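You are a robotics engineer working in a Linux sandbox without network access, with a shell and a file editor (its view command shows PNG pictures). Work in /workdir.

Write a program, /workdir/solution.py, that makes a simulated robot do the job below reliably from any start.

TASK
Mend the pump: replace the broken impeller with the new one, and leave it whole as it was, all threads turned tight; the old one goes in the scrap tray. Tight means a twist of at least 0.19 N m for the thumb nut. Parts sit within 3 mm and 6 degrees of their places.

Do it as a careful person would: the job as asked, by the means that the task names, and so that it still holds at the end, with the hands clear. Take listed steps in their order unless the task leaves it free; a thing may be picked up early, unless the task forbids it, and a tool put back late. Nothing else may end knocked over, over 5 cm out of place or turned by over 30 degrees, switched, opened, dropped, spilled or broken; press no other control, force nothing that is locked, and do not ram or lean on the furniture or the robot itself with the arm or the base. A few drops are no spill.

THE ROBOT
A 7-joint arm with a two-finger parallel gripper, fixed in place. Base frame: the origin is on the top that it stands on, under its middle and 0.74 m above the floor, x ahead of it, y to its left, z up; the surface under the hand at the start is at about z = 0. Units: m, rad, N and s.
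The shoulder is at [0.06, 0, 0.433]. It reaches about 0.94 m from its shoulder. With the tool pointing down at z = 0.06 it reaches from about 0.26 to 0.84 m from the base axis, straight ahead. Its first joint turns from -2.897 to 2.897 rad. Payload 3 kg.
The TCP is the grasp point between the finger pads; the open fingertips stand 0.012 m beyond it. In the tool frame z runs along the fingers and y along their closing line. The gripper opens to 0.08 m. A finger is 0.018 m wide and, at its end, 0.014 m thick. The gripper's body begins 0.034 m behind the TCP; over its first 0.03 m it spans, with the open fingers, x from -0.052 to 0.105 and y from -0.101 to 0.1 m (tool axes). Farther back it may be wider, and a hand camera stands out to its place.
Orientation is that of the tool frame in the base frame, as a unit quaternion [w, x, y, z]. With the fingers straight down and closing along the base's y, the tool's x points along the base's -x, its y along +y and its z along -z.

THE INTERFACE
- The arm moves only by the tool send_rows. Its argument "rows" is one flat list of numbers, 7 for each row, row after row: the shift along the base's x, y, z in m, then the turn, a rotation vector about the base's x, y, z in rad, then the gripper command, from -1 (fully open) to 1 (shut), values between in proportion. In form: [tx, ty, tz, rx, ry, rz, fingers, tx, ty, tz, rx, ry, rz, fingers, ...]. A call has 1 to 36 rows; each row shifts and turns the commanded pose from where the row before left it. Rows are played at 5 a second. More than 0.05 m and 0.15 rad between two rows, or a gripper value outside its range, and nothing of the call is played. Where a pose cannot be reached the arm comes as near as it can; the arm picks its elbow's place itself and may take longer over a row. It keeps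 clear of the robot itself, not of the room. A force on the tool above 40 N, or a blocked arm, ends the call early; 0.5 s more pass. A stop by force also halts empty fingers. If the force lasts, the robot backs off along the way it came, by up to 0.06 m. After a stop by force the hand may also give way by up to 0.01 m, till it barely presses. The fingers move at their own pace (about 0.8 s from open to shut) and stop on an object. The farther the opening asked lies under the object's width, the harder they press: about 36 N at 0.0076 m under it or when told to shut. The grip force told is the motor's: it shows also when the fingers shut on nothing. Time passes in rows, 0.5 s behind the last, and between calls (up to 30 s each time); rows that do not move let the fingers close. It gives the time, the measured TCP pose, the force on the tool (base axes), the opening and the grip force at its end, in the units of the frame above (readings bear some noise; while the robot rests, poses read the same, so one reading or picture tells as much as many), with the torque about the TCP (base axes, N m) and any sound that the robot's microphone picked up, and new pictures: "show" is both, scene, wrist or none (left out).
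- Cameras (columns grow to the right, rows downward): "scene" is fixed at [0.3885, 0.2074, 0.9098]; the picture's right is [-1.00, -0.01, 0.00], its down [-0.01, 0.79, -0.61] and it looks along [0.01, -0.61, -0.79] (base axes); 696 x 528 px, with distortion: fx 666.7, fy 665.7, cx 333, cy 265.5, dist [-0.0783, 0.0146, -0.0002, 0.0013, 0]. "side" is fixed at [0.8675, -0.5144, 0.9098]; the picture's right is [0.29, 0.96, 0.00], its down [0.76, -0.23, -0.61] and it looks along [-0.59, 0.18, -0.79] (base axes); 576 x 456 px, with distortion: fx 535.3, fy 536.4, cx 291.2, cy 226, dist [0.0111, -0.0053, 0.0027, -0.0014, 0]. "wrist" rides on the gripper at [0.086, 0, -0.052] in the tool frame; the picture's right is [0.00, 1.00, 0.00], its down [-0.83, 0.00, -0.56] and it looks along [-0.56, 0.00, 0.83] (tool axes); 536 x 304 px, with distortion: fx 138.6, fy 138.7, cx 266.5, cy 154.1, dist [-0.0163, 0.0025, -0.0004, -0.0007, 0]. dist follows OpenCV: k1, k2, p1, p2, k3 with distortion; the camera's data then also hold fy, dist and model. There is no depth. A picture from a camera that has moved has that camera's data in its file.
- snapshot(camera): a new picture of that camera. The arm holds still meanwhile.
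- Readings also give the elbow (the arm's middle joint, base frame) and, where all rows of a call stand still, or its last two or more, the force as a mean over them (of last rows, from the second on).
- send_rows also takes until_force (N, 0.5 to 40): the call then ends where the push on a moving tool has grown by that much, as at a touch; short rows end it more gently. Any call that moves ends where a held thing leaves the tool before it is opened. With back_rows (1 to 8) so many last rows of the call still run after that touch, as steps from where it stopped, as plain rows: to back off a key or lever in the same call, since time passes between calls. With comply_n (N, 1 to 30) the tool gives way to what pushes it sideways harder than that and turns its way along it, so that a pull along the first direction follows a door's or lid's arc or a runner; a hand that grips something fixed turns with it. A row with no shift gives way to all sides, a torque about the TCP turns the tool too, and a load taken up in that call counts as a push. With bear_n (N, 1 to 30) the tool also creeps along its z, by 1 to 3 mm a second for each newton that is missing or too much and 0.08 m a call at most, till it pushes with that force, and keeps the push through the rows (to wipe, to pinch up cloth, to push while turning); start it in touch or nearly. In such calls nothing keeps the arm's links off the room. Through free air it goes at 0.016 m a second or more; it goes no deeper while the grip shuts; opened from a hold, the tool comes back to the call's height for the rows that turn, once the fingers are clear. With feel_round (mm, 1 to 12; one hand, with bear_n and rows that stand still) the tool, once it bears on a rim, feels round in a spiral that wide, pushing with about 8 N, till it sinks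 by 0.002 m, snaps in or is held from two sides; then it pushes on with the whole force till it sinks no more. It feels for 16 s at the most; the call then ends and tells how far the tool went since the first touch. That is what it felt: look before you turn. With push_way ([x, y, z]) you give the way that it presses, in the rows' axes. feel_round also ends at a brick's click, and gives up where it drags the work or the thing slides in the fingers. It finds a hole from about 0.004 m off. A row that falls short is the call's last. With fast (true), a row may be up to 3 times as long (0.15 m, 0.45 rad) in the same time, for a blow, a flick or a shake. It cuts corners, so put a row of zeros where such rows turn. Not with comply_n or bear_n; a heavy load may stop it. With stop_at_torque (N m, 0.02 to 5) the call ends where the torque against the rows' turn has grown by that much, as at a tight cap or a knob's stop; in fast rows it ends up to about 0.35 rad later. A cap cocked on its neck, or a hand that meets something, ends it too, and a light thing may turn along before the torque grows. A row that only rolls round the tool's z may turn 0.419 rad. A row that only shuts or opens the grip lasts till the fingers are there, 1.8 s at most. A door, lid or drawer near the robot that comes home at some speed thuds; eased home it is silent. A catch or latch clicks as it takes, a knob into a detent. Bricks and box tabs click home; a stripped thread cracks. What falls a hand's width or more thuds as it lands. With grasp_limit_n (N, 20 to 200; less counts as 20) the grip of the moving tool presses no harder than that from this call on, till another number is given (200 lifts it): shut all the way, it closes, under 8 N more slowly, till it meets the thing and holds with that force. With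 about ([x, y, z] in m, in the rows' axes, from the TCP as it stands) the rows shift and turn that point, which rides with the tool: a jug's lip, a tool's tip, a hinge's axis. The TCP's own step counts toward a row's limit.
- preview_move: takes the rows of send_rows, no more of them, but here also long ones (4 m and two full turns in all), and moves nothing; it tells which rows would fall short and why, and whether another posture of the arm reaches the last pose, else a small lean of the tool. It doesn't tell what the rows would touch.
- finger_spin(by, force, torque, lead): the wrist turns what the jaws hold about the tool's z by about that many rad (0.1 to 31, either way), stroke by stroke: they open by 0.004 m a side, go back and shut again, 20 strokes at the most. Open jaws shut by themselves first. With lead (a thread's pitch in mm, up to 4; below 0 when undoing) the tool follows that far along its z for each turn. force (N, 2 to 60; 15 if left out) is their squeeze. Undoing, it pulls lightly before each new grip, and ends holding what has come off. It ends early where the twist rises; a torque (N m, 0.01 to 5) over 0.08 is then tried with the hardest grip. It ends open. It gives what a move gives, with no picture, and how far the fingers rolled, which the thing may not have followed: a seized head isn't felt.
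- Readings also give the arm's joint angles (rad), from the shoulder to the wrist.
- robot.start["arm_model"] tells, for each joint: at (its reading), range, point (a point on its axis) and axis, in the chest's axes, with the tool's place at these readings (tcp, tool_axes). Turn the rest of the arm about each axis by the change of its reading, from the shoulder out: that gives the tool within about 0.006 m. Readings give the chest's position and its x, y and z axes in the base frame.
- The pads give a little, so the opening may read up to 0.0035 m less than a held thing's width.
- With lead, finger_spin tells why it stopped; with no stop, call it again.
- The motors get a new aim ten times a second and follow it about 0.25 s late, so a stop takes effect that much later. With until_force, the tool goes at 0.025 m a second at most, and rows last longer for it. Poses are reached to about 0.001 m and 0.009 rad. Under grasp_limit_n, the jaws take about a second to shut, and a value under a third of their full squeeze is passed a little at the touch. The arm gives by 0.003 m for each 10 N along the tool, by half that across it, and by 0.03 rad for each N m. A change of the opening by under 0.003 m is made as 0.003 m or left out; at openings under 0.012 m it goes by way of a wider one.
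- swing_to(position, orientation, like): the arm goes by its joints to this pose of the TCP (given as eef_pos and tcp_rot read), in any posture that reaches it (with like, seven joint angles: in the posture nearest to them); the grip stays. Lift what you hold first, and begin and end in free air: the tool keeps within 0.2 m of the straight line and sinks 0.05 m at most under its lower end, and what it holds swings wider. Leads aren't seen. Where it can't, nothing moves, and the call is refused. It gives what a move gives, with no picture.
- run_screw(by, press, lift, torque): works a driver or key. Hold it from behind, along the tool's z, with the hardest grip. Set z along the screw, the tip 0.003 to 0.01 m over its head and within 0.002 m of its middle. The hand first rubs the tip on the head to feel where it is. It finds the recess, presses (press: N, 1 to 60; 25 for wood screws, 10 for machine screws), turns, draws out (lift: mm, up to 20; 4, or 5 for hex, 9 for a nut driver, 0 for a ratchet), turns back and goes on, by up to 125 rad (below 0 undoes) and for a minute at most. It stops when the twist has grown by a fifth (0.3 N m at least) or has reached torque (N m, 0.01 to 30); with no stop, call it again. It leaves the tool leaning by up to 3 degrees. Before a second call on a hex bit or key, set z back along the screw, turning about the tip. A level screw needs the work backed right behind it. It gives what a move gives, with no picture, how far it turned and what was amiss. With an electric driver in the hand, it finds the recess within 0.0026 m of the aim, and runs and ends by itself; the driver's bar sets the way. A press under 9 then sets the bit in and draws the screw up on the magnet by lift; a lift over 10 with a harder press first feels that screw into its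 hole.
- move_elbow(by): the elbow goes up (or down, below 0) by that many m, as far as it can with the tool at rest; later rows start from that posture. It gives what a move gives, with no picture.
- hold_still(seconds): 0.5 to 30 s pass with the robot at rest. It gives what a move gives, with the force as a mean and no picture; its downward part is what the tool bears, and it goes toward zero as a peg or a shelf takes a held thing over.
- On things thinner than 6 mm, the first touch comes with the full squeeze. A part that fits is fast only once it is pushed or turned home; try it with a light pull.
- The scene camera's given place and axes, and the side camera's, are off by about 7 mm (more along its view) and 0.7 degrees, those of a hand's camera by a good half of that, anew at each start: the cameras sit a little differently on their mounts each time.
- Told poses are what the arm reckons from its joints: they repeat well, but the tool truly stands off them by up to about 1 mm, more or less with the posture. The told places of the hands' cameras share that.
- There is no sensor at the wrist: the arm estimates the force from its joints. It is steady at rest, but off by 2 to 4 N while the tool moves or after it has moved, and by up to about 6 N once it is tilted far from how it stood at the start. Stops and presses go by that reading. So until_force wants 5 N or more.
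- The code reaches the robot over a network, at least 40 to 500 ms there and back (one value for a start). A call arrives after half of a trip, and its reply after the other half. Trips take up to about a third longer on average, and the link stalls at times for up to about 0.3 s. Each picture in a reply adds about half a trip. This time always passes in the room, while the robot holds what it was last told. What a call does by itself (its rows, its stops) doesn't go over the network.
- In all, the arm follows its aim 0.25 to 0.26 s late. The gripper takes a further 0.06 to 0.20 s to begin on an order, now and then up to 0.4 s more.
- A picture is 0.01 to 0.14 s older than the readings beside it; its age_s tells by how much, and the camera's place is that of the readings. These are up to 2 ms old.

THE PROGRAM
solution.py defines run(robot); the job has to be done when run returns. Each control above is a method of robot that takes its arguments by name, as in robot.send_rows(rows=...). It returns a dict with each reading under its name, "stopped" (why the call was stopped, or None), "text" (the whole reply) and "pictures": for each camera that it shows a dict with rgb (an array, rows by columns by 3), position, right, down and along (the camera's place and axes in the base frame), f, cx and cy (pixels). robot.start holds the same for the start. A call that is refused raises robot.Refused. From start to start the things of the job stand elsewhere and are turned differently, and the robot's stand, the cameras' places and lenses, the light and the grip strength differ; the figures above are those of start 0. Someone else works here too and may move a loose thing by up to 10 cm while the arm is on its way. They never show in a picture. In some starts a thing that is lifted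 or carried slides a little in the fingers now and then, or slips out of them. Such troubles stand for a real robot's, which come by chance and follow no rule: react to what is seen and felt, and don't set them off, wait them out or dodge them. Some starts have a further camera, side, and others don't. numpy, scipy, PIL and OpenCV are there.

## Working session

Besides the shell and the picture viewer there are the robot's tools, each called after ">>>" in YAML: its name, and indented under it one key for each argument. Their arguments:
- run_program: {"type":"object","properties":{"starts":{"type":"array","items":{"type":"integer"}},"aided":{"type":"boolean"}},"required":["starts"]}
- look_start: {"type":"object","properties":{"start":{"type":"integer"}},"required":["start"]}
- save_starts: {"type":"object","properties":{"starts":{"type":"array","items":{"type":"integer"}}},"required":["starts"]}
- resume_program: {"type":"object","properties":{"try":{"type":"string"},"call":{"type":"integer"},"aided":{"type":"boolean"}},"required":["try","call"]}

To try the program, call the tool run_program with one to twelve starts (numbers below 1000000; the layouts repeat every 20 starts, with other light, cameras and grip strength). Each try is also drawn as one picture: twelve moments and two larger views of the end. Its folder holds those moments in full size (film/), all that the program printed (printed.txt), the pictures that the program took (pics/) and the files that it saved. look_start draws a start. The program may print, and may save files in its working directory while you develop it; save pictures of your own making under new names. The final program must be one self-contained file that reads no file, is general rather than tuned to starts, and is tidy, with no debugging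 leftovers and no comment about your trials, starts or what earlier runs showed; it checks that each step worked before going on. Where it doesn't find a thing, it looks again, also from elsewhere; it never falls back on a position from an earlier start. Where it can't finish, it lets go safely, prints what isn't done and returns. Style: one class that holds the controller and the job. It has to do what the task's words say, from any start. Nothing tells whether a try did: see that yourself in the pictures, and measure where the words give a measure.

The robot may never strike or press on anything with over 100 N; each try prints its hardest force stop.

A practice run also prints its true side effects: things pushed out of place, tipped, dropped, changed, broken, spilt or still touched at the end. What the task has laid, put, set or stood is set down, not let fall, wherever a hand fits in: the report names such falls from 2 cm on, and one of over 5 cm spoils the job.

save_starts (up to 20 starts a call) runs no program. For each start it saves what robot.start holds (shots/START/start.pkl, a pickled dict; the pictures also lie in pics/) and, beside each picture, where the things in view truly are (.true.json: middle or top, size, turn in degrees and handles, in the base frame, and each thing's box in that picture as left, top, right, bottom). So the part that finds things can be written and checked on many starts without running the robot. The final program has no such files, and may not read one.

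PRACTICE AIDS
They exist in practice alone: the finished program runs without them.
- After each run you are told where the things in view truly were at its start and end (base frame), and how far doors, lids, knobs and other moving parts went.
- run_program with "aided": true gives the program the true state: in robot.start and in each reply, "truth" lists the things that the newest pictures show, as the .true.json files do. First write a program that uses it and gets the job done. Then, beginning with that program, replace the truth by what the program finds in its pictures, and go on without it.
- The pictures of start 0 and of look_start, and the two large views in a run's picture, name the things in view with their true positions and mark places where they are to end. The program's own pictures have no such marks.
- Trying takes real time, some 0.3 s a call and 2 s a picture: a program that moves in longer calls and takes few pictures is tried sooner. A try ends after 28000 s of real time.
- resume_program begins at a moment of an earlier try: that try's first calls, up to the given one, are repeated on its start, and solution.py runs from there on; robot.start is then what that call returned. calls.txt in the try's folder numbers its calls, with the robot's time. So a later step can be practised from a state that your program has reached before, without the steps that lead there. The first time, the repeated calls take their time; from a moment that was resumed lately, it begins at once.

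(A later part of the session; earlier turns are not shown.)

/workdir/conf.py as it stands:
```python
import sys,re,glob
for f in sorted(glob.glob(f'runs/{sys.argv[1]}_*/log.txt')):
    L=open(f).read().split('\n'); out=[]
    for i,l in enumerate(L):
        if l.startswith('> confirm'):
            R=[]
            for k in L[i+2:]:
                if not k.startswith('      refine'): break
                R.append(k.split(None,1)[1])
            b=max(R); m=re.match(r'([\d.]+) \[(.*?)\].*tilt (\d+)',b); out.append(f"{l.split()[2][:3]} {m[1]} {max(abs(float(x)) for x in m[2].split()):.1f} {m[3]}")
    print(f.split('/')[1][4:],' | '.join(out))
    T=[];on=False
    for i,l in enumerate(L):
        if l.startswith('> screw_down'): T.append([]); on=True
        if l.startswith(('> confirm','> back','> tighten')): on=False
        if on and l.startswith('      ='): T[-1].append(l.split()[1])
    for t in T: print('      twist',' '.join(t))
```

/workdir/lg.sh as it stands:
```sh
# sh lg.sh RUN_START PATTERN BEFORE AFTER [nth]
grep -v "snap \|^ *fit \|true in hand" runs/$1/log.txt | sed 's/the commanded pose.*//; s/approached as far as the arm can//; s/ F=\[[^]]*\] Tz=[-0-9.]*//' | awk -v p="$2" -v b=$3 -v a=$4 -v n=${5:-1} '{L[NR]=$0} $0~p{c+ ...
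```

>>> run_program:
  starts: [130,128,121,107,132,133,134,135,136,137,138,139]
  aided: true

```text
start 130: the program ran to its end; ended at 714 s after 403 calls; force stops 0; side effects: none; picture: runs/030_start130/film.png
truly, at the start (base frame, m): new impeller middle [0.235, -0.379, 0.013], turned 147.0 degrees; pump housing middle [0.392, -0.457, 0.09], turned 135.0 degrees; thumb nut middle [0.42, -0.505, 0.091], turned 135.0 degrees; thumb nut middle [0.344, -0.429, 0.091], turned 135.0 degrees; scrap top [0.27, -0.169, 0.004], turned 124.0 degrees; scrap tray middle [0.27, -0.169, 0.013], turned 124.0 degrees
truly, at the end (base frame, m): new impeller middle [0.382, -0.467, 0.077], turned 137.0 degrees; pump housing middle [0.392, -0.458, 0.09], turned 135.0 degrees; thumb nut middle [0.42, -0.505, 0.091], turned 92.0 degrees; thumb nut middle [0.344, -0.428, 0.091], turned 45.0 degrees; broken impeller middle [0.275, -0.174, 0.017], turned 132.0 degrees; scrap top [0.27, -0.169, 0.004], turned 124.0 degrees; leaflet middle [0.056, -0.576, 0.133], turned 123.0 degrees
Mishap: the housing slipped out of the fingers.
The pump is mended.

start 128: the program ran to its end; ended at 711 s after 377 calls; force stops 0; side effects: none; picture: runs/030_start128/film.png
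truly, at the start (base frame, m): new impeller middle [0.335, -0.324, 0.013], turned -176.0 degrees; pump housing middle [0.321, -0.457, 0.09], turned 135.0 degrees; thumb nut middle [0.349, -0.505, 0.091], turned 135.0 degrees; thumb nut middle [0.273, -0.429, 0.091], turned 135.0 degrees; scrap top [0.126, -0.341, 0.004], turned 101.0 degrees; scrap tray middle [0.126, -0.341, 0.013], turned 101.0 degrees; leaflet middle [0.141, -0.722, 0.133], turned 130.0 degrees
truly, at the end (base frame, m): new impeller middle [0.312, -0.466, 0.077], turned -44.0 degrees; pump housing middle [0.32, -0.456, 0.09], turned 135.0 degrees; thumb nut middle [0.349, -0.505, 0.091], turned 60.0 degrees; thumb nut middle [0.273, -0.429, 0.091], turned 130.0 degrees; broken impeller middle [0.127, -0.348, 0.017], turned 130.0 degrees; scrap top [0.126, -0.341, 0.004], turned 101.0 degrees; leaflet middle [0.141, -0.722, 0.133], turned 130.0 degrees; scrap tray middle [0.126, -0.341, 0.013], turned 101.0 degrees
Mishap: the housing slipped out of the fingers.
The pump is mended.

start 121: the program ran to its end; ended at 622 s after 348 calls; force stops 1, the hardest at 40 N; side effects: none; picture: runs/030_start121/film.png
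truly, at the start (base frame, m): new impeller middle [0.387, 0.311, 0.013], turned 56.0 degrees; pump housing middle [0.563, 0.286, 0.09], turned -135.0 degrees; thumb nut middle [0.611, 0.314, 0.091], turned -135.0 degrees; thumb nut middle [0.535, 0.238, 0.091], turned -135.0 degrees; scrap top [0.425, 0.121, 0.004], turned -122.0 degrees; scrap tray middle [0.425, 0.121, 0.013], turned -122.0 degrees
truly, at the end (base frame, m): new impeller middle [0.573, 0.276, 0.077], turned 46.0 degrees; pump housing middle [0.562, 0.285, 0.09], turned -135.0 degrees; thumb nut middle [0.611, 0.314, 0.091], turned 173.0 degrees; thumb nut middle [0.535, 0.238, 0.091], turned 161.0 degrees; broken impeller middle [0.434, 0.123, 0.017], turned -136.0 degrees; scrap top [0.425, 0.121, 0.004], turned -122.0 degrees; leaflet middle [0.695, -0.002, 0.133], turned -139.0 degrees; scrap tray middle [0.425, 0.121, 0.013], turned -122.0 degrees
The pump is mended.

start 107: the program ran to its end; ended at 569 s after 352 calls; force stops 0; side effects: none; picture: runs/030_start107/film.png
truly, at the start (base frame, m): new impeller middle [0.553, -0.228, 0.013], turned -51.0 degrees; pump housing middle [0.5, -0.096, 0.09], turned 180.0 degrees; thumb nut middle [0.554, -0.11, 0.091], turned 180.0 degrees; thumb nut middle [0.446, -0.11, 0.091], turned 180.0 degrees; scrap top [0.252, -0.105, 0.004], turned 44.0 degrees; leaflet middle [0.306, -0.483, 0.133], turned 179.0 degrees; scrap tray middle [0.252, -0.105, 0.013], turned 44.0 degrees
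truly, at the end (base frame, m): new impeller middle [0.5, -0.111, 0.077], turned -89.0 degrees; pump housing middle [0.499, -0.096, 0.09], turned 180.0 degrees; thumb nut middle [0.554, -0.11, 0.091], turned 133.0 degrees; thumb nut middle [0.446, -0.11, 0.091], turned 104.0 degrees; broken impeller middle [0.257, -0.11, 0.017], turned -154.0 degrees; scrap top [0.252, -0.105, 0.004], turned 44.0 degrees; scrap tray middle [0.252, -0.105, 0.013], turned 44.0 degrees
The pump is mended.

start 132: the program ran to its end; ended at 699 s after 424 calls; force stops 0; side effects: none; picture: runs/030_start132/film.png
truly, at the start (base frame, m): new impeller middle [0.437, -0.363, 0.013], turned 32.0 degrees; pump housing middle [0.392, -0.457, 0.09], turned 135.0 degrees; thumb nut middle [0.42, -0.505, 0.091], turned 135.0 degrees; thumb nut middle [0.344, -0.429, 0.091], turned 135.0 degrees; scrap top [0.238, -0.23, 0.004], turned 107.0 degrees; leaflet middle [0.109, -0.577, 0.133], turned 126.0 degrees; scrap tray middle [0.238, -0.23, 0.013], turned 107.0 degrees
truly, at the end (base frame, m): new impeller middle [0.382, -0.467, 0.077], turned 134.0 degrees; pump housing middle [0.392, -0.458, 0.09], turned 135.0 degrees; thumb nut middle [0.42, -0.505, 0.091], turned -36.0 degrees; thumb nut middle [0.344, -0.429, 0.091], turned 55.0 degrees; broken impeller middle [0.242, -0.235, 0.017], turned 102.0 degrees; scrap top [0.238, -0.23, 0.004], turned 107.0 degrees; leaflet middle [0.109, -0.577, 0.133], turned 126.0 degrees; scrap tray middle [0.238, -0.23, 0.013], turned 107.0 degrees
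Mishap: the thumb nut slipped out of the fingers.
The pump is mended.

start 133: the program ran to its end; ended at 799 s after 391 calls; force stops 0; side effects: none; picture: runs/030_start133/film.png
truly, at the start (base frame, m): new impeller middle [0.348, -0.521, 0.013], turned 111.0 degrees; pump housing middle [0.427, -0.421, 0.09], turned 135.0 degrees; thumb nut middle [0.455, -0.47, 0.091], turned 135.0 degrees; thumb nut middle [0.379, -0.393, 0.091], turned 135.0 degrees; scrap top [0.305, -0.254, 0.004], turned 160.0 degrees; scrap tray middle [0.305, -0.254, 0.013], turned 160.0 degrees
truly, at the end (base frame, m): new impeller middle [0.418, -0.431, 0.077], turned -138.0 degrees; pump housing middle [0.427, -0.422, 0.09], turned 135.0 degrees; thumb nut middle [0.455, -0.47, 0.091], turned 130.0 degrees; thumb nut middle [0.379, -0.393, 0.091], turned 43.0 degrees; broken impeller middle [0.311, -0.261, 0.017], turned 130.0 degrees; scrap top [0.305, -0.254, 0.004], turned 160.0 degrees; leaflet middle [0.249, -0.639, 0.133], turned 131.0 degrees; scrap tray middle [0.305, -0.254, 0.013], turned 160.0 degrees
Mishap: the housing slipped out of the fingers.
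The pump is mended.

start 134: the program ran to its end; ended at 794 s after 420 calls; force stops 0; side effects: none; picture: runs/030_start134/film.png
truly, at the start (base frame, m): new impeller middle [0.296, -0.018, 0.013], turned 46.0 degrees; pump housing middle [0.45, -0.146, 0.09], turned 180.0 degrees; thumb nut middle [0.504, -0.16, 0.091], turned 180.0 degrees; thumb nut middle [0.396, -0.16, 0.091], turned 180.0 degrees; scrap top [0.255, -0.196, 0.004], turned 134.0 degrees; leaflet middle [0.394, -0.487, 0.133], turned 163.0 degrees; scrap tray middle [0.255, -0.196, 0.013], turned 134.0 degrees
truly, at the end (base frame, m): new impeller middle [0.45, -0.16, 0.077], turned -87.0 degrees; pump housing middle [0.45, -0.146, 0.09], turned -179.0 degrees; thumb nut middle [0.504, -0.16, 0.091], turned 167.0 degrees; thumb nut middle [0.396, -0.16, 0.091], turned -101.0 degrees; broken impeller middle [0.259, -0.201, 0.017], turned 157.0 degrees; scrap top [0.255, -0.196, 0.004], turned 134.0 degrees; scrap tray middle [0.255, -0.196, 0.013], turned 134.0 degrees; leaflet middle [0.394, -0.487, 0.133], turned 163.0 degrees
Mishap: the thumb nut is not where it should be.
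The pump is mended.

start 135: the program ran to its end; ended at 645 s after 389 calls; force stops 0; side effects: none; picture: runs/030_start135/film.png
truly, at the start (base frame, m): new impeller middle [0.465, 0.27, 0.013], turned -172.0 degrees; pump housing middle [0.6, 0.204, 0.09], turned 180.0 degrees; thumb nut middle [0.654, 0.19, 0.091], turned 180.0 degrees; thumb nut middle [0.546, 0.19, 0.091], turned 180.0 degrees; scrap top [0.248, 0.219, 0.004], turned -169.0 degrees; leaflet middle [0.497, -0.065, 0.133], turned 172.0 degrees
truly, at the end (base frame, m): new impeller middle [0.6, 0.189, 0.077], turned -179.0 degrees; pump housing middle [0.6, 0.204, 0.09], turned -179.0 degrees; thumb nut middle [0.654, 0.19, 0.091], turned 82.0 degrees; thumb nut middle [0.546, 0.19, 0.091], turned 81.0 degrees; broken impeller middle [0.255, 0.225, 0.017], turned 171.0 degrees; scrap top [0.248, 0.219, 0.004], turned -169.0 degrees; leaflet middle [0.497, -0.065, 0.133], turned 172.0 degrees
Mishap: the thumb nut slipped out of the fingers.
The pump is mended.

start 136: the program ran to its end; ended at 603 s after 357 calls; force stops 0; side effects: none; picture: runs/030_start136/film.png
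truly, at the start (base frame, m): new impeller middle [0.124, -0.259, 0.013], turned -104.0 degrees; pump housing middle [0.18, -0.457, 0.09], turned 135.0 degrees; thumb nut middle [0.208, -0.505, 0.091], turned 135.0 degrees; thumb nut middle [0.132, -0.429, 0.091], turned 135.0 degrees; scrap top [0.02, -0.34, 0.004], turned -6.0 degrees; scrap tray middle [0.02, -0.34, 0.013], turned -6.0 degrees; leaflet middle [-0.018, -0.727, 0.133], turned 127.0 degrees
truly, at the end (base frame, m): new impeller middle [0.169, -0.467, 0.077], turned -135.0 degrees; pump housing middle [0.179, -0.458, 0.09], turned 135.0 degrees; thumb nut middle [0.208, -0.505, 0.091], turned 164.0 degrees; thumb nut middle [0.132, -0.428, 0.091], turned 57.0 degrees; broken impeller middle [0.019, -0.347, 0.017], turned 105.0 degrees; scrap top [0.02, -0.34, 0.004], turned -6.0 degrees; leaflet middle [-0.018, -0.727, 0.133], turned 127.0 degrees; scrap tray middle [0.02, -0.34, 0.013], turned -6.0 degrees
The pump is mended.

start 137: the program ran to its end; ended at 851 s after 416 calls; force stops 0; side effects: none; picture: runs/030_start137/film.png
truly, at the start (base frame, m): new impeller middle [0.349, -0.206, 0.013], turned 8.0 degrees; pump housing middle [0.55, -0.146, 0.09], turned 180.0 degrees; thumb nut middle [0.604, -0.16, 0.091], turned 180.0 degrees; thumb nut middle [0.496, -0.16, 0.091], turned 180.0 degrees; scrap top [0.278, -0.097, 0.004], turned -9.0 degrees
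truly, at the end (base frame, m): new impeller middle [0.551, -0.16, 0.077], turned -3.0 degrees; pump housing middle [0.55, -0.146, 0.09], turned -179.0 degrees; thumb nut middle [0.604, -0.16, 0.091], turned 125.0 degrees; thumb nut middle [0.496, -0.16, 0.091], turned -96.0 degrees; broken impeller middle [0.283, -0.101, 0.017], turned 174.0 degrees; scrap top [0.278, -0.097, 0.004], turned -9.0 degrees; leaflet middle [0.386, -0.459, 0.133], turned 174.0 degrees; scrap tray middle [0.278, -0.097, 0.013], turned -9.0 degrees
Mishap: the thumb nut slipped out of the fingers.
Mishap: the thumb nut slipped out of the fingers.
The pump is mended.

start 138: the program ran to its end; ended at 846 s after 466 calls; force stops 1, the hardest at 40 N; side effects: none; picture: runs/030_start138/film.png
truly, at the start (base frame, m): new impeller middle [0.308, -0.338, 0.013], turned 32.0 degrees; pump housing middle [0.392, -0.457, 0.09], turned 135.0 degrees; thumb nut middle [0.42, -0.505, 0.091], turned 135.0 degrees; thumb nut middle [0.344, -0.429, 0.091], turned 135.0 degrees; scrap top [0.262, -0.158, 0.004], turned 149.0 degrees; scrap tray middle [0.262, -0.158, 0.013], turned 149.0 degrees
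truly, at the end (base frame, m): new impeller middle [0.381, -0.466, 0.077], turned 47.0 degrees; pump housing middle [0.391, -0.457, 0.09], turned 135.0 degrees; thumb nut middle [0.42, -0.505, 0.091], turned 59.0 degrees; thumb nut middle [0.344, -0.429, 0.091], turned -80.0 degrees; broken impeller middle [0.266, -0.163, 0.017], turned 166.0 degrees; scrap top [0.262, -0.158, 0.004], turned 149.0 degrees; leaflet middle [0.097, -0.676, 0.133], turned 123.0 degrees
Mishap: the thumb nut slipped out of the fingers.
Mishap: the thumb nut slipped out of the fingers.
Mishap: the thumb nut slipped out of the fingers.
The pump is mended.

start 139: the program ran to its end; ended at 643 s after 371 calls; force stops 0; side effects: none; picture: runs/030_start139/film.png
truly, at the start (base frame, m): new impeller middle [0.295, -0.368, 0.013], turned 50.0 degrees; pump housing middle [0.321, -0.528, 0.09], turned 135.0 degrees; thumb nut middle [0.349, -0.576, 0.091], turned 135.0 degrees; thumb nut middle [0.273, -0.499, 0.091], turned 135.0 degrees; scrap top [0.153, -0.223, 0.004], turned 133.0 degrees; scrap tray middle [0.153, -0.223, 0.013], turned 133.0 degrees
truly, at the end (base frame, m): new impeller middle [0.311, -0.538, 0.077], turned 46.0 degrees; pump housing middle [0.321, -0.528, 0.09], turned 135.0 degrees; thumb nut middle [0.349, -0.576, 0.091], turned 84.0 degrees; thumb nut middle [0.273, -0.499, 0.091], turned 52.0 degrees; broken impeller middle [0.156, -0.23, 0.017], turned 42.0 degrees; scrap top [0.153, -0.223, 0.004], turned 133.0 degrees; leaflet middle [0.052, -0.678, 0.133], turned 116.0 degrees
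The pump is mended.
```

```bash
cd /workdir && for s in 121 138; do sh lg.sh 030_start$s "above 40\|over 40\|force on the tool was\|too great\|force limit" 0 0 >/dev/null; grep -n "stopped" runs/030_start$s/log.txt | grep -v "as much as was asked\|left the tool" | cut -c1-330; done; python conf.py 030 | cut -c1-220
```

```text
249:#148 send3 {'until_force': 6} t=279.8 p=[0.2517, 0.2649, 0.0325] y=256 pi=0 q=[-0.3  2.7 -0.7 -0.3  0.2] F=[-1.3, 0.8, -1.3] Tz=0.11 gap=0.0578 stops so far: 1, the hardest at 40 N|stopped in row 2: the force on the tool passed its limit at 40 N (the readings are from after the stop); the commanded pose is now the measured o
518:#282 send17 {'until_force': 6} t=540.8 p=[0.1878, -0.3479, 0.0139] y=100 pi=-5 q=[ 0.3  2.6  0.7 -0.4 -0.4] F=[-2.1, 1.0, -0.4] Tz=0.05 gap=0.0391 stops so far: 1, the hardest at 40 N|stopped in row 17: the force on the tool passed its limit at 40 N (the readings are from after the stop); the commanded pose is now the measur
start107 bro 0.47 1.3 1 | new 0.35 1.4 0 | new 0.36 1.3 2 | hou 0.38 0.6 0 | hou 0.34 1.6 1 | thu 0.48 0.8 0 | thu 0.56 3.2 0 | thu 0.55 2.4 1 | thu 0.54 0.8 1 | thu 0.59 2.3 1 | thu 0.57 2.4 1
      twist -0.05 0.06 -0.11 -0.11 -0.12 0.04 -0.03 0.16 0.42 0.4
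      twist 0.17 0.09 -0.08 0.08 0.02 0.01 -0.01 0.05 0.59 0.42
start121 bro 0.45 1.2 0 | new 0.45 1.4 1 | new 0.44 0.4 1 | hou 0.44 0.4 0 | hou 0.42 0.6 0 | thu 0.47 0.2 0 | thu 0.61 1.4 0 | thu 0.53 1.8 1 | thu 0.44 0.2 0 | thu 0.64 1.2 0 | thu 0.56 2.1 6
      twist -0.02 0.02 -0.04 -0.05 0.07 -0.03 -0.02 0.02 0.37 0.43
      twist 0.0 -0.04 -0.02 0.0 -0.01 0.02 0.02 0.25 0.52 0.44
start128 bro 0.43 0.6 1 | new 0.46 0.6 1 | new 0.41 1.1 2 | hou 0.45 0.3 0 | hou 0.48 0.3 0 | hou 0.51 1.0 0 | thu 0.55 0.3 0 | thu 0.61 1.9 0 | thu 0.58 1.6 0 | thu 0.55 0.3 0 | thu 0.65 1.6 0 | thu 0.6 1.3 1
      twist -0.06 0.03 0.02 -0.07 0.01 0.07 0.03 0.37 0.33 0.52
      twist 0.02 0.01 0.09 0.08 0.16 0.03 0.02 0.18 0.53 0.38
start130 bro 0.45 0.7 1 | new 0.44 0.7 1 | new 0.4 1.7 1 | new 0.42 0.7 2 | hou 0.37 0.7 0 | hou 0.36 0.8 1 | hou 0.35 0.8 0 | thu 0.51 0.7 0 | thu 0.6 2.2 0 | thu 0.56 2.1 0 | thu 0.47 0.2 0 | thu 0.6 1.5 1 | thu 0.52 2
      twist 0.01 -0.03 -0.06 -0.02 -0.03 0.18 -0.09 -0.01 0.23 0.44 0.48
      twist 0.13 0.06 0.09 0.05 0.09 0.12 -0.15 0.17 0.55 0.64
start132 bro 0.41 0.5 0 | new 0.42 0.5 1 | new 0.36 0.5 1 | hou 0.34 0.9 0 | hou 0.31 0.7 1 | thu 0.35 0.6 2 | thu 0.59 2.2 0 | thu 0.52 2.0 1 | thu 0.26 1.7 4 | thu 0.61 2.4 1 | thu 0.5 2.6 1
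      twist -0.02 -0.03 -0.02 0.03 0.06 -0.06 0.02 0.03 0.4 0.45
      twist -0.01 -0.03 0.04 0.05 -0.01 -0.08 -0.02 0.48 0.09 0.53 0.6
start133 bro 0.4 0.7 0 | new 0.44 1.0 2 | new 0.38 1.4 2 | new 0.43 0.9 1 | hou 0.34 0.6 0 | hou 0.36 0.5 0 | hou 0.34 0.8 0 | thu 0.36 0.7 0 | thu 0.57 2.9 0 | thu 0.54 2.4 0 | thu 0.52 0.7 0 | thu 0.61 2.0 0 | thu 0.57
      twist -0.02 -0.37 -0.01 -0.09 -0.02 -0.04 -0.06 0.24 0.5 0.4
      twist 0.0 0.14 -0.23 -0.06 -0.1 0.1 -0.01 0.03 0.6 0.48
start134 bro 0.57 0.3 0 | new 0.57 0.9 1 | new 0.47 0.3 1 | hou 0.48 0.3 0 | hou 0.49 1.0 0 | thu 0.48 0.5 0 | thu 0.65 1.1 0 | thu 0.6 1.1 0 | thu 0.54 0.8 0 | thu 0.68 0.7 0 | thu 0.49 6.3 10
      twist 0.01 -0.01 0.07 -0.06 0.03 0.02 -0.02 0.45 0.18 0.53 0.44
      twist 0.03 -0.05 -0.04 -0.01 0.02 -0.01 -0.07 -0.1 0.3 0.57
      twist 0.54 0.41
start135 bro 0.5 0.6 0 | new 0.55 1.0 1 | new 0.48 0.3 1 | hou 0.5 0.2 0 | hou 0.56 0.6 0 | thu 0.56 1.2 0 | thu 0.52 1.1 0 | thu 0.63 0.7 0 | thu 0.61 0.5 0 | thu 0.47 0.7 0 | thu 0.66 0.5 0 | thu 0.61 0.7 0
      twist -0.06 -0.02 -0.01 0.03 0.01 0.1 -0.05 0.19 0.43 0.56
      twist 0.1 -0.01 0.0 -0.16 -0.01 -0.05 -0.02 0.02 0.25 0.47 0.37
start136 bro 0.54 1.0 0 | new 0.52 1.1 0 | new 0.48 0.3 1 | hou 0.46 0.6 0 | hou 0.5 0.4 0 | thu 0.49 0.6 0 | thu 0.56 1.4 0 | thu 0.62 1.1 0 | thu 0.51 0.3 1 | thu 0.67 1.4 0 | thu 0.65 1.3 0
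      twist 0.01 0.0 0.0 -0.02 0.01 0.01 0.0 0.58 0.25 0.62 0.46
      twist 0.01 -0.01 -0.02 -0.01 -0.09 0.06 -0.01 0.01 0.5 0.48
start137 bro 0.47 4.3 0 | new 0.54 1.2 1 | new 0.46 0.9 1 | hou 0.49 0.3 0 | hou 0.42 0.1 0 | thu 0.62 0.5 0 | thu 0.58 1.4 0 | thu 0.55 1.1 0 | thu 0.55 0.3 0 | thu 0.67 1.0 0 | thu 0.62 1.0 0
      twist 0.14 -0.1 0.04 0.01 -0.03 0.0 -0.01 0.37 0.42 0.46
      twist 0.07 -0.05 0.05 0.08 -0.02 0.01 -0.04 -0.07 0.42 0.62
start138 bro 0.52 0.8 0 | new 0.46 0.1 1 | new 0.53 0.5 1 | hou 0.37 0.4 0 | hou 0.5 0.7 0 | thu 0.55 1.2 1 | thu 0.44 1.4 1 | thu 0.61 1.1 0 | thu 0.64 0.3 0 | thu 0.52 1.5 1 | thu 0.7 0.7 1 | thu 0.63 1.0 0
      twist -0.02 0.05 -0.05 -0.01 -0.01 -0.14 -0.03 0.09 0.24 0.58 0.49
      twist 0.06 -0.08 -0.06 -0.02 0.03 -0.04 0.06 0.36 0.39 0.55
start139 bro 0.52 1.3 0 | new 0.39 0.9 1 | new 0.42 1.3 1 | hou 0.37 0.2 0 | hou 0.39 1.2 0 | thu 0.5 0.3 0 | thu 0.59 1.8 0 | thu 0.61 2.1 1 | thu 0.48 0.3 1 | thu 0.65 1.2 1 | thu 0.52 1.8 0
      twist -0.04 0.02 -0.03 -0.02 -0.07 0.0 0.08 0.02 0.29 0.34 0.43
      twist -0.09 -0.01 -0.01 -0.08 0.02 0.05 0.0 0.04 0.51 0.43awk: warning: escape sequence `\|' treated as plain `|'
awk: warning: escape sequence `\|' treated as plain `|'
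```

```bash
cd /workdir && sh lg.sh 030_start138 "^#282" 12 12 | cut -c1-175; sh lg.sh 030_start121 "^#148" 4 2 | cut -c1-175
```

```text
> examine thumb nut
#272 send11  t=502.5 p=[0.199, -0.4069, 0.2005] y=101 pi=0 q=[-0.2  2.6  0.1  0.4  0.1] gap=0.0799 
#273 send13  t=505.9 p=[0.1944, -0.3785, 0.0753] y=42 pi=-0 q=[-0.   2.6  0.4  0.   0.9] gap=0.0799 
#275 send19  t=511.0 p=[0.1924, -0.3782, 0.0761] y=162 pi=0 q=[ 0.   2.6 -0.5  0.  -0.5] gap=0.0799 
#277 send19  t=516.1 p=[0.1946, -0.3781, 0.077] y=282 pi=-0 q=[ 0.4  2.5 -1.2  0.2 -2.1] gap=0.0799 
#278 move0 {'by': 0.3} t=517.2 p=[0.1944, -0.3784, 0.0765] y=282 pi=0 q=[ 0.2  2.5 -1.   0.1 -2.2] gap=0.0799 out of reach, : row 1
      clumps [(0.34, [0.193, -0.383, 0.012]), (0.09, [0.243, -0.348, 0.084]), (0.09, [0.148, -0.358, 0.072])]
      tumbled 0.44 (0.1958,-0.3881,0.0097,169.9) tilt 84
      truth [('thumb nut', [0.511, -0.367, 0.025], 0), ('thumb nut', [0.191, -0.363, 0.012], 84)]
> set_right thumb nut
#280 move0 {'by': 0.3} t=530.1 p=[0.1943, -0.3781, 0.0763] y=282 pi=0 q=[ 0.1  2.6 -0.8  0.1 -2.4] gap=0.0799 out of reach, : row 1
#281 send28  t=536.6 p=[0.1862, -0.3427, 0.0642] y=101 pi=-5 q=[ 0.2  2.7  0.6 -0.3 -0.4] gap=0.0391 
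#282 send17 {'until_force': 6} t=540.8 p=[0.1878, -0.3479, 0.0139] y=100 pi=-5 q=[ 0.3  2.6  0.7 -0.4 -0.4] gap=0.0391 stops so far: 1, the hardest at 40 N|stopped in row 17: 
#283 send1 {'until_force': 6} t=541.6 p=[0.1884, -0.3464, 0.0141] y=100 pi=-5 q=[ 0.3  2.6  0.7 -0.4 -0.4] gap=0.0391 stops so far: 1, the hardest at 40 N
#284 send1  t=542.6 p=[0.1884, -0.3464, 0.0141] y=100 pi=-5 q=[ 0.3  2.6  0.7 -0.4 -0.4] gap=0.0245 stops so far: 1, the hardest at 40 N
#285 send6 {'until_force': 15} t=544.5 p=[0.1882, -0.3453, 0.0446] y=100 pi=-5 q=[ 0.3  2.6  0.7 -0.3 -0.4] gap=0.0245 stops so far: 1, the hardest at 40 N
#286 send3  t=545.7 p=[0.1891, -0.3454, 0.1003] y=100 pi=-5 q=[ 0.2  2.7  0.8 -0.1 -0.4] gap=0.0245 stops so far: 1, the hardest at 40 N
> put_down 
> feel_in_hand 
      in_hand [-42.6   0.1   8.1] [ 0.98 -0.   -0.19]
#291 send4  t=549.6 p=[0.1911, -0.3672, 0.0634] y=102 pi=-0 q=[ 0.   2.6  0.8  0.  -0.5] gap=0.0245 stops so far: 1, the hardest at 40 N
#292 send12  t=552.6 p=[0.1901, -0.3675, 0.0643] y=101 pi=70 q=[-0.3  1.7  0.3  1.7 -0.1] gap=0.0245 stops so far: 1, the hardest at 40 N
#293 send1  t=553.5 p=[0.1922, -0.3677, 0.0563] y=101 pi=70 q=[-0.3  1.6  0.3  1.7 -0.1] gap=0.0245 stops so far: 1, the hardest at 40 N
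#294 send7 {'until_force': 6} t=555.5 p=[0.1923, -0.3668, 0.043] y=101 pi=70 q=[-0.3  1.6  0.3  1.7 -0.1] gap=0.0245 stops so far: 1, the hardest at 40 N|stopped in row 7: the
#295 send3 {'until_force': 6} t=556.5 p=[0.1919, -0.3668, 0.043] y=102 pi=70 q=[-0.3  1.6  0.3  1.7 -0.1] gap=0.0245 stops so far: 1, the hardest at 40 N|stopped in row 2: the
      in_hand [-0.3 -0.  32.6] [ 0.  0. -1.]
#145 send22  t=275.8 p=[0.2532, 0.2653, 0.0526] y=257 pi=-0 q=[-0.3  2.7 -0.7 -0.2  0.2] gap=0.0576 
#146 send1  t=276.7 p=[0.2521, 0.2651, 0.0447] y=256 pi=0 q=[-0.3  2.7 -0.7 -0.2  0.2] gap=0.0576 
#147 send7 {'until_force': 6} t=278.7 p=[0.252, 0.2645, 0.0325] y=256 pi=-0 q=[-0.3  2.7 -0.7 -0.3  0.2] gap=0.0578 stopped in row 6: the force on the tool changed by as much 
#148 send3 {'until_force': 6} t=279.8 p=[0.2517, 0.2649, 0.0325] y=256 pi=0 q=[-0.3  2.7 -0.7 -0.3  0.2] gap=0.0578 stops so far: 1, the hardest at 40 N|stopped in row 2: the 
#149 send1  t=280.9 p=[0.2521, 0.2649, 0.0324] y=256 pi=-0 q=[-0.3  2.7 -0.7 -0.3  0.2] gap=0.0736 stops so far: 1, the hardest at 40 N
#150 send3  t=282.2 p=[0.2519, 0.2648, 0.0768] y=256 pi=-0 q=[-0.2  2.8 -0.7 -0.2  0.2] gap=0.0736 stops so far: 1, the hardest at 40 N
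```

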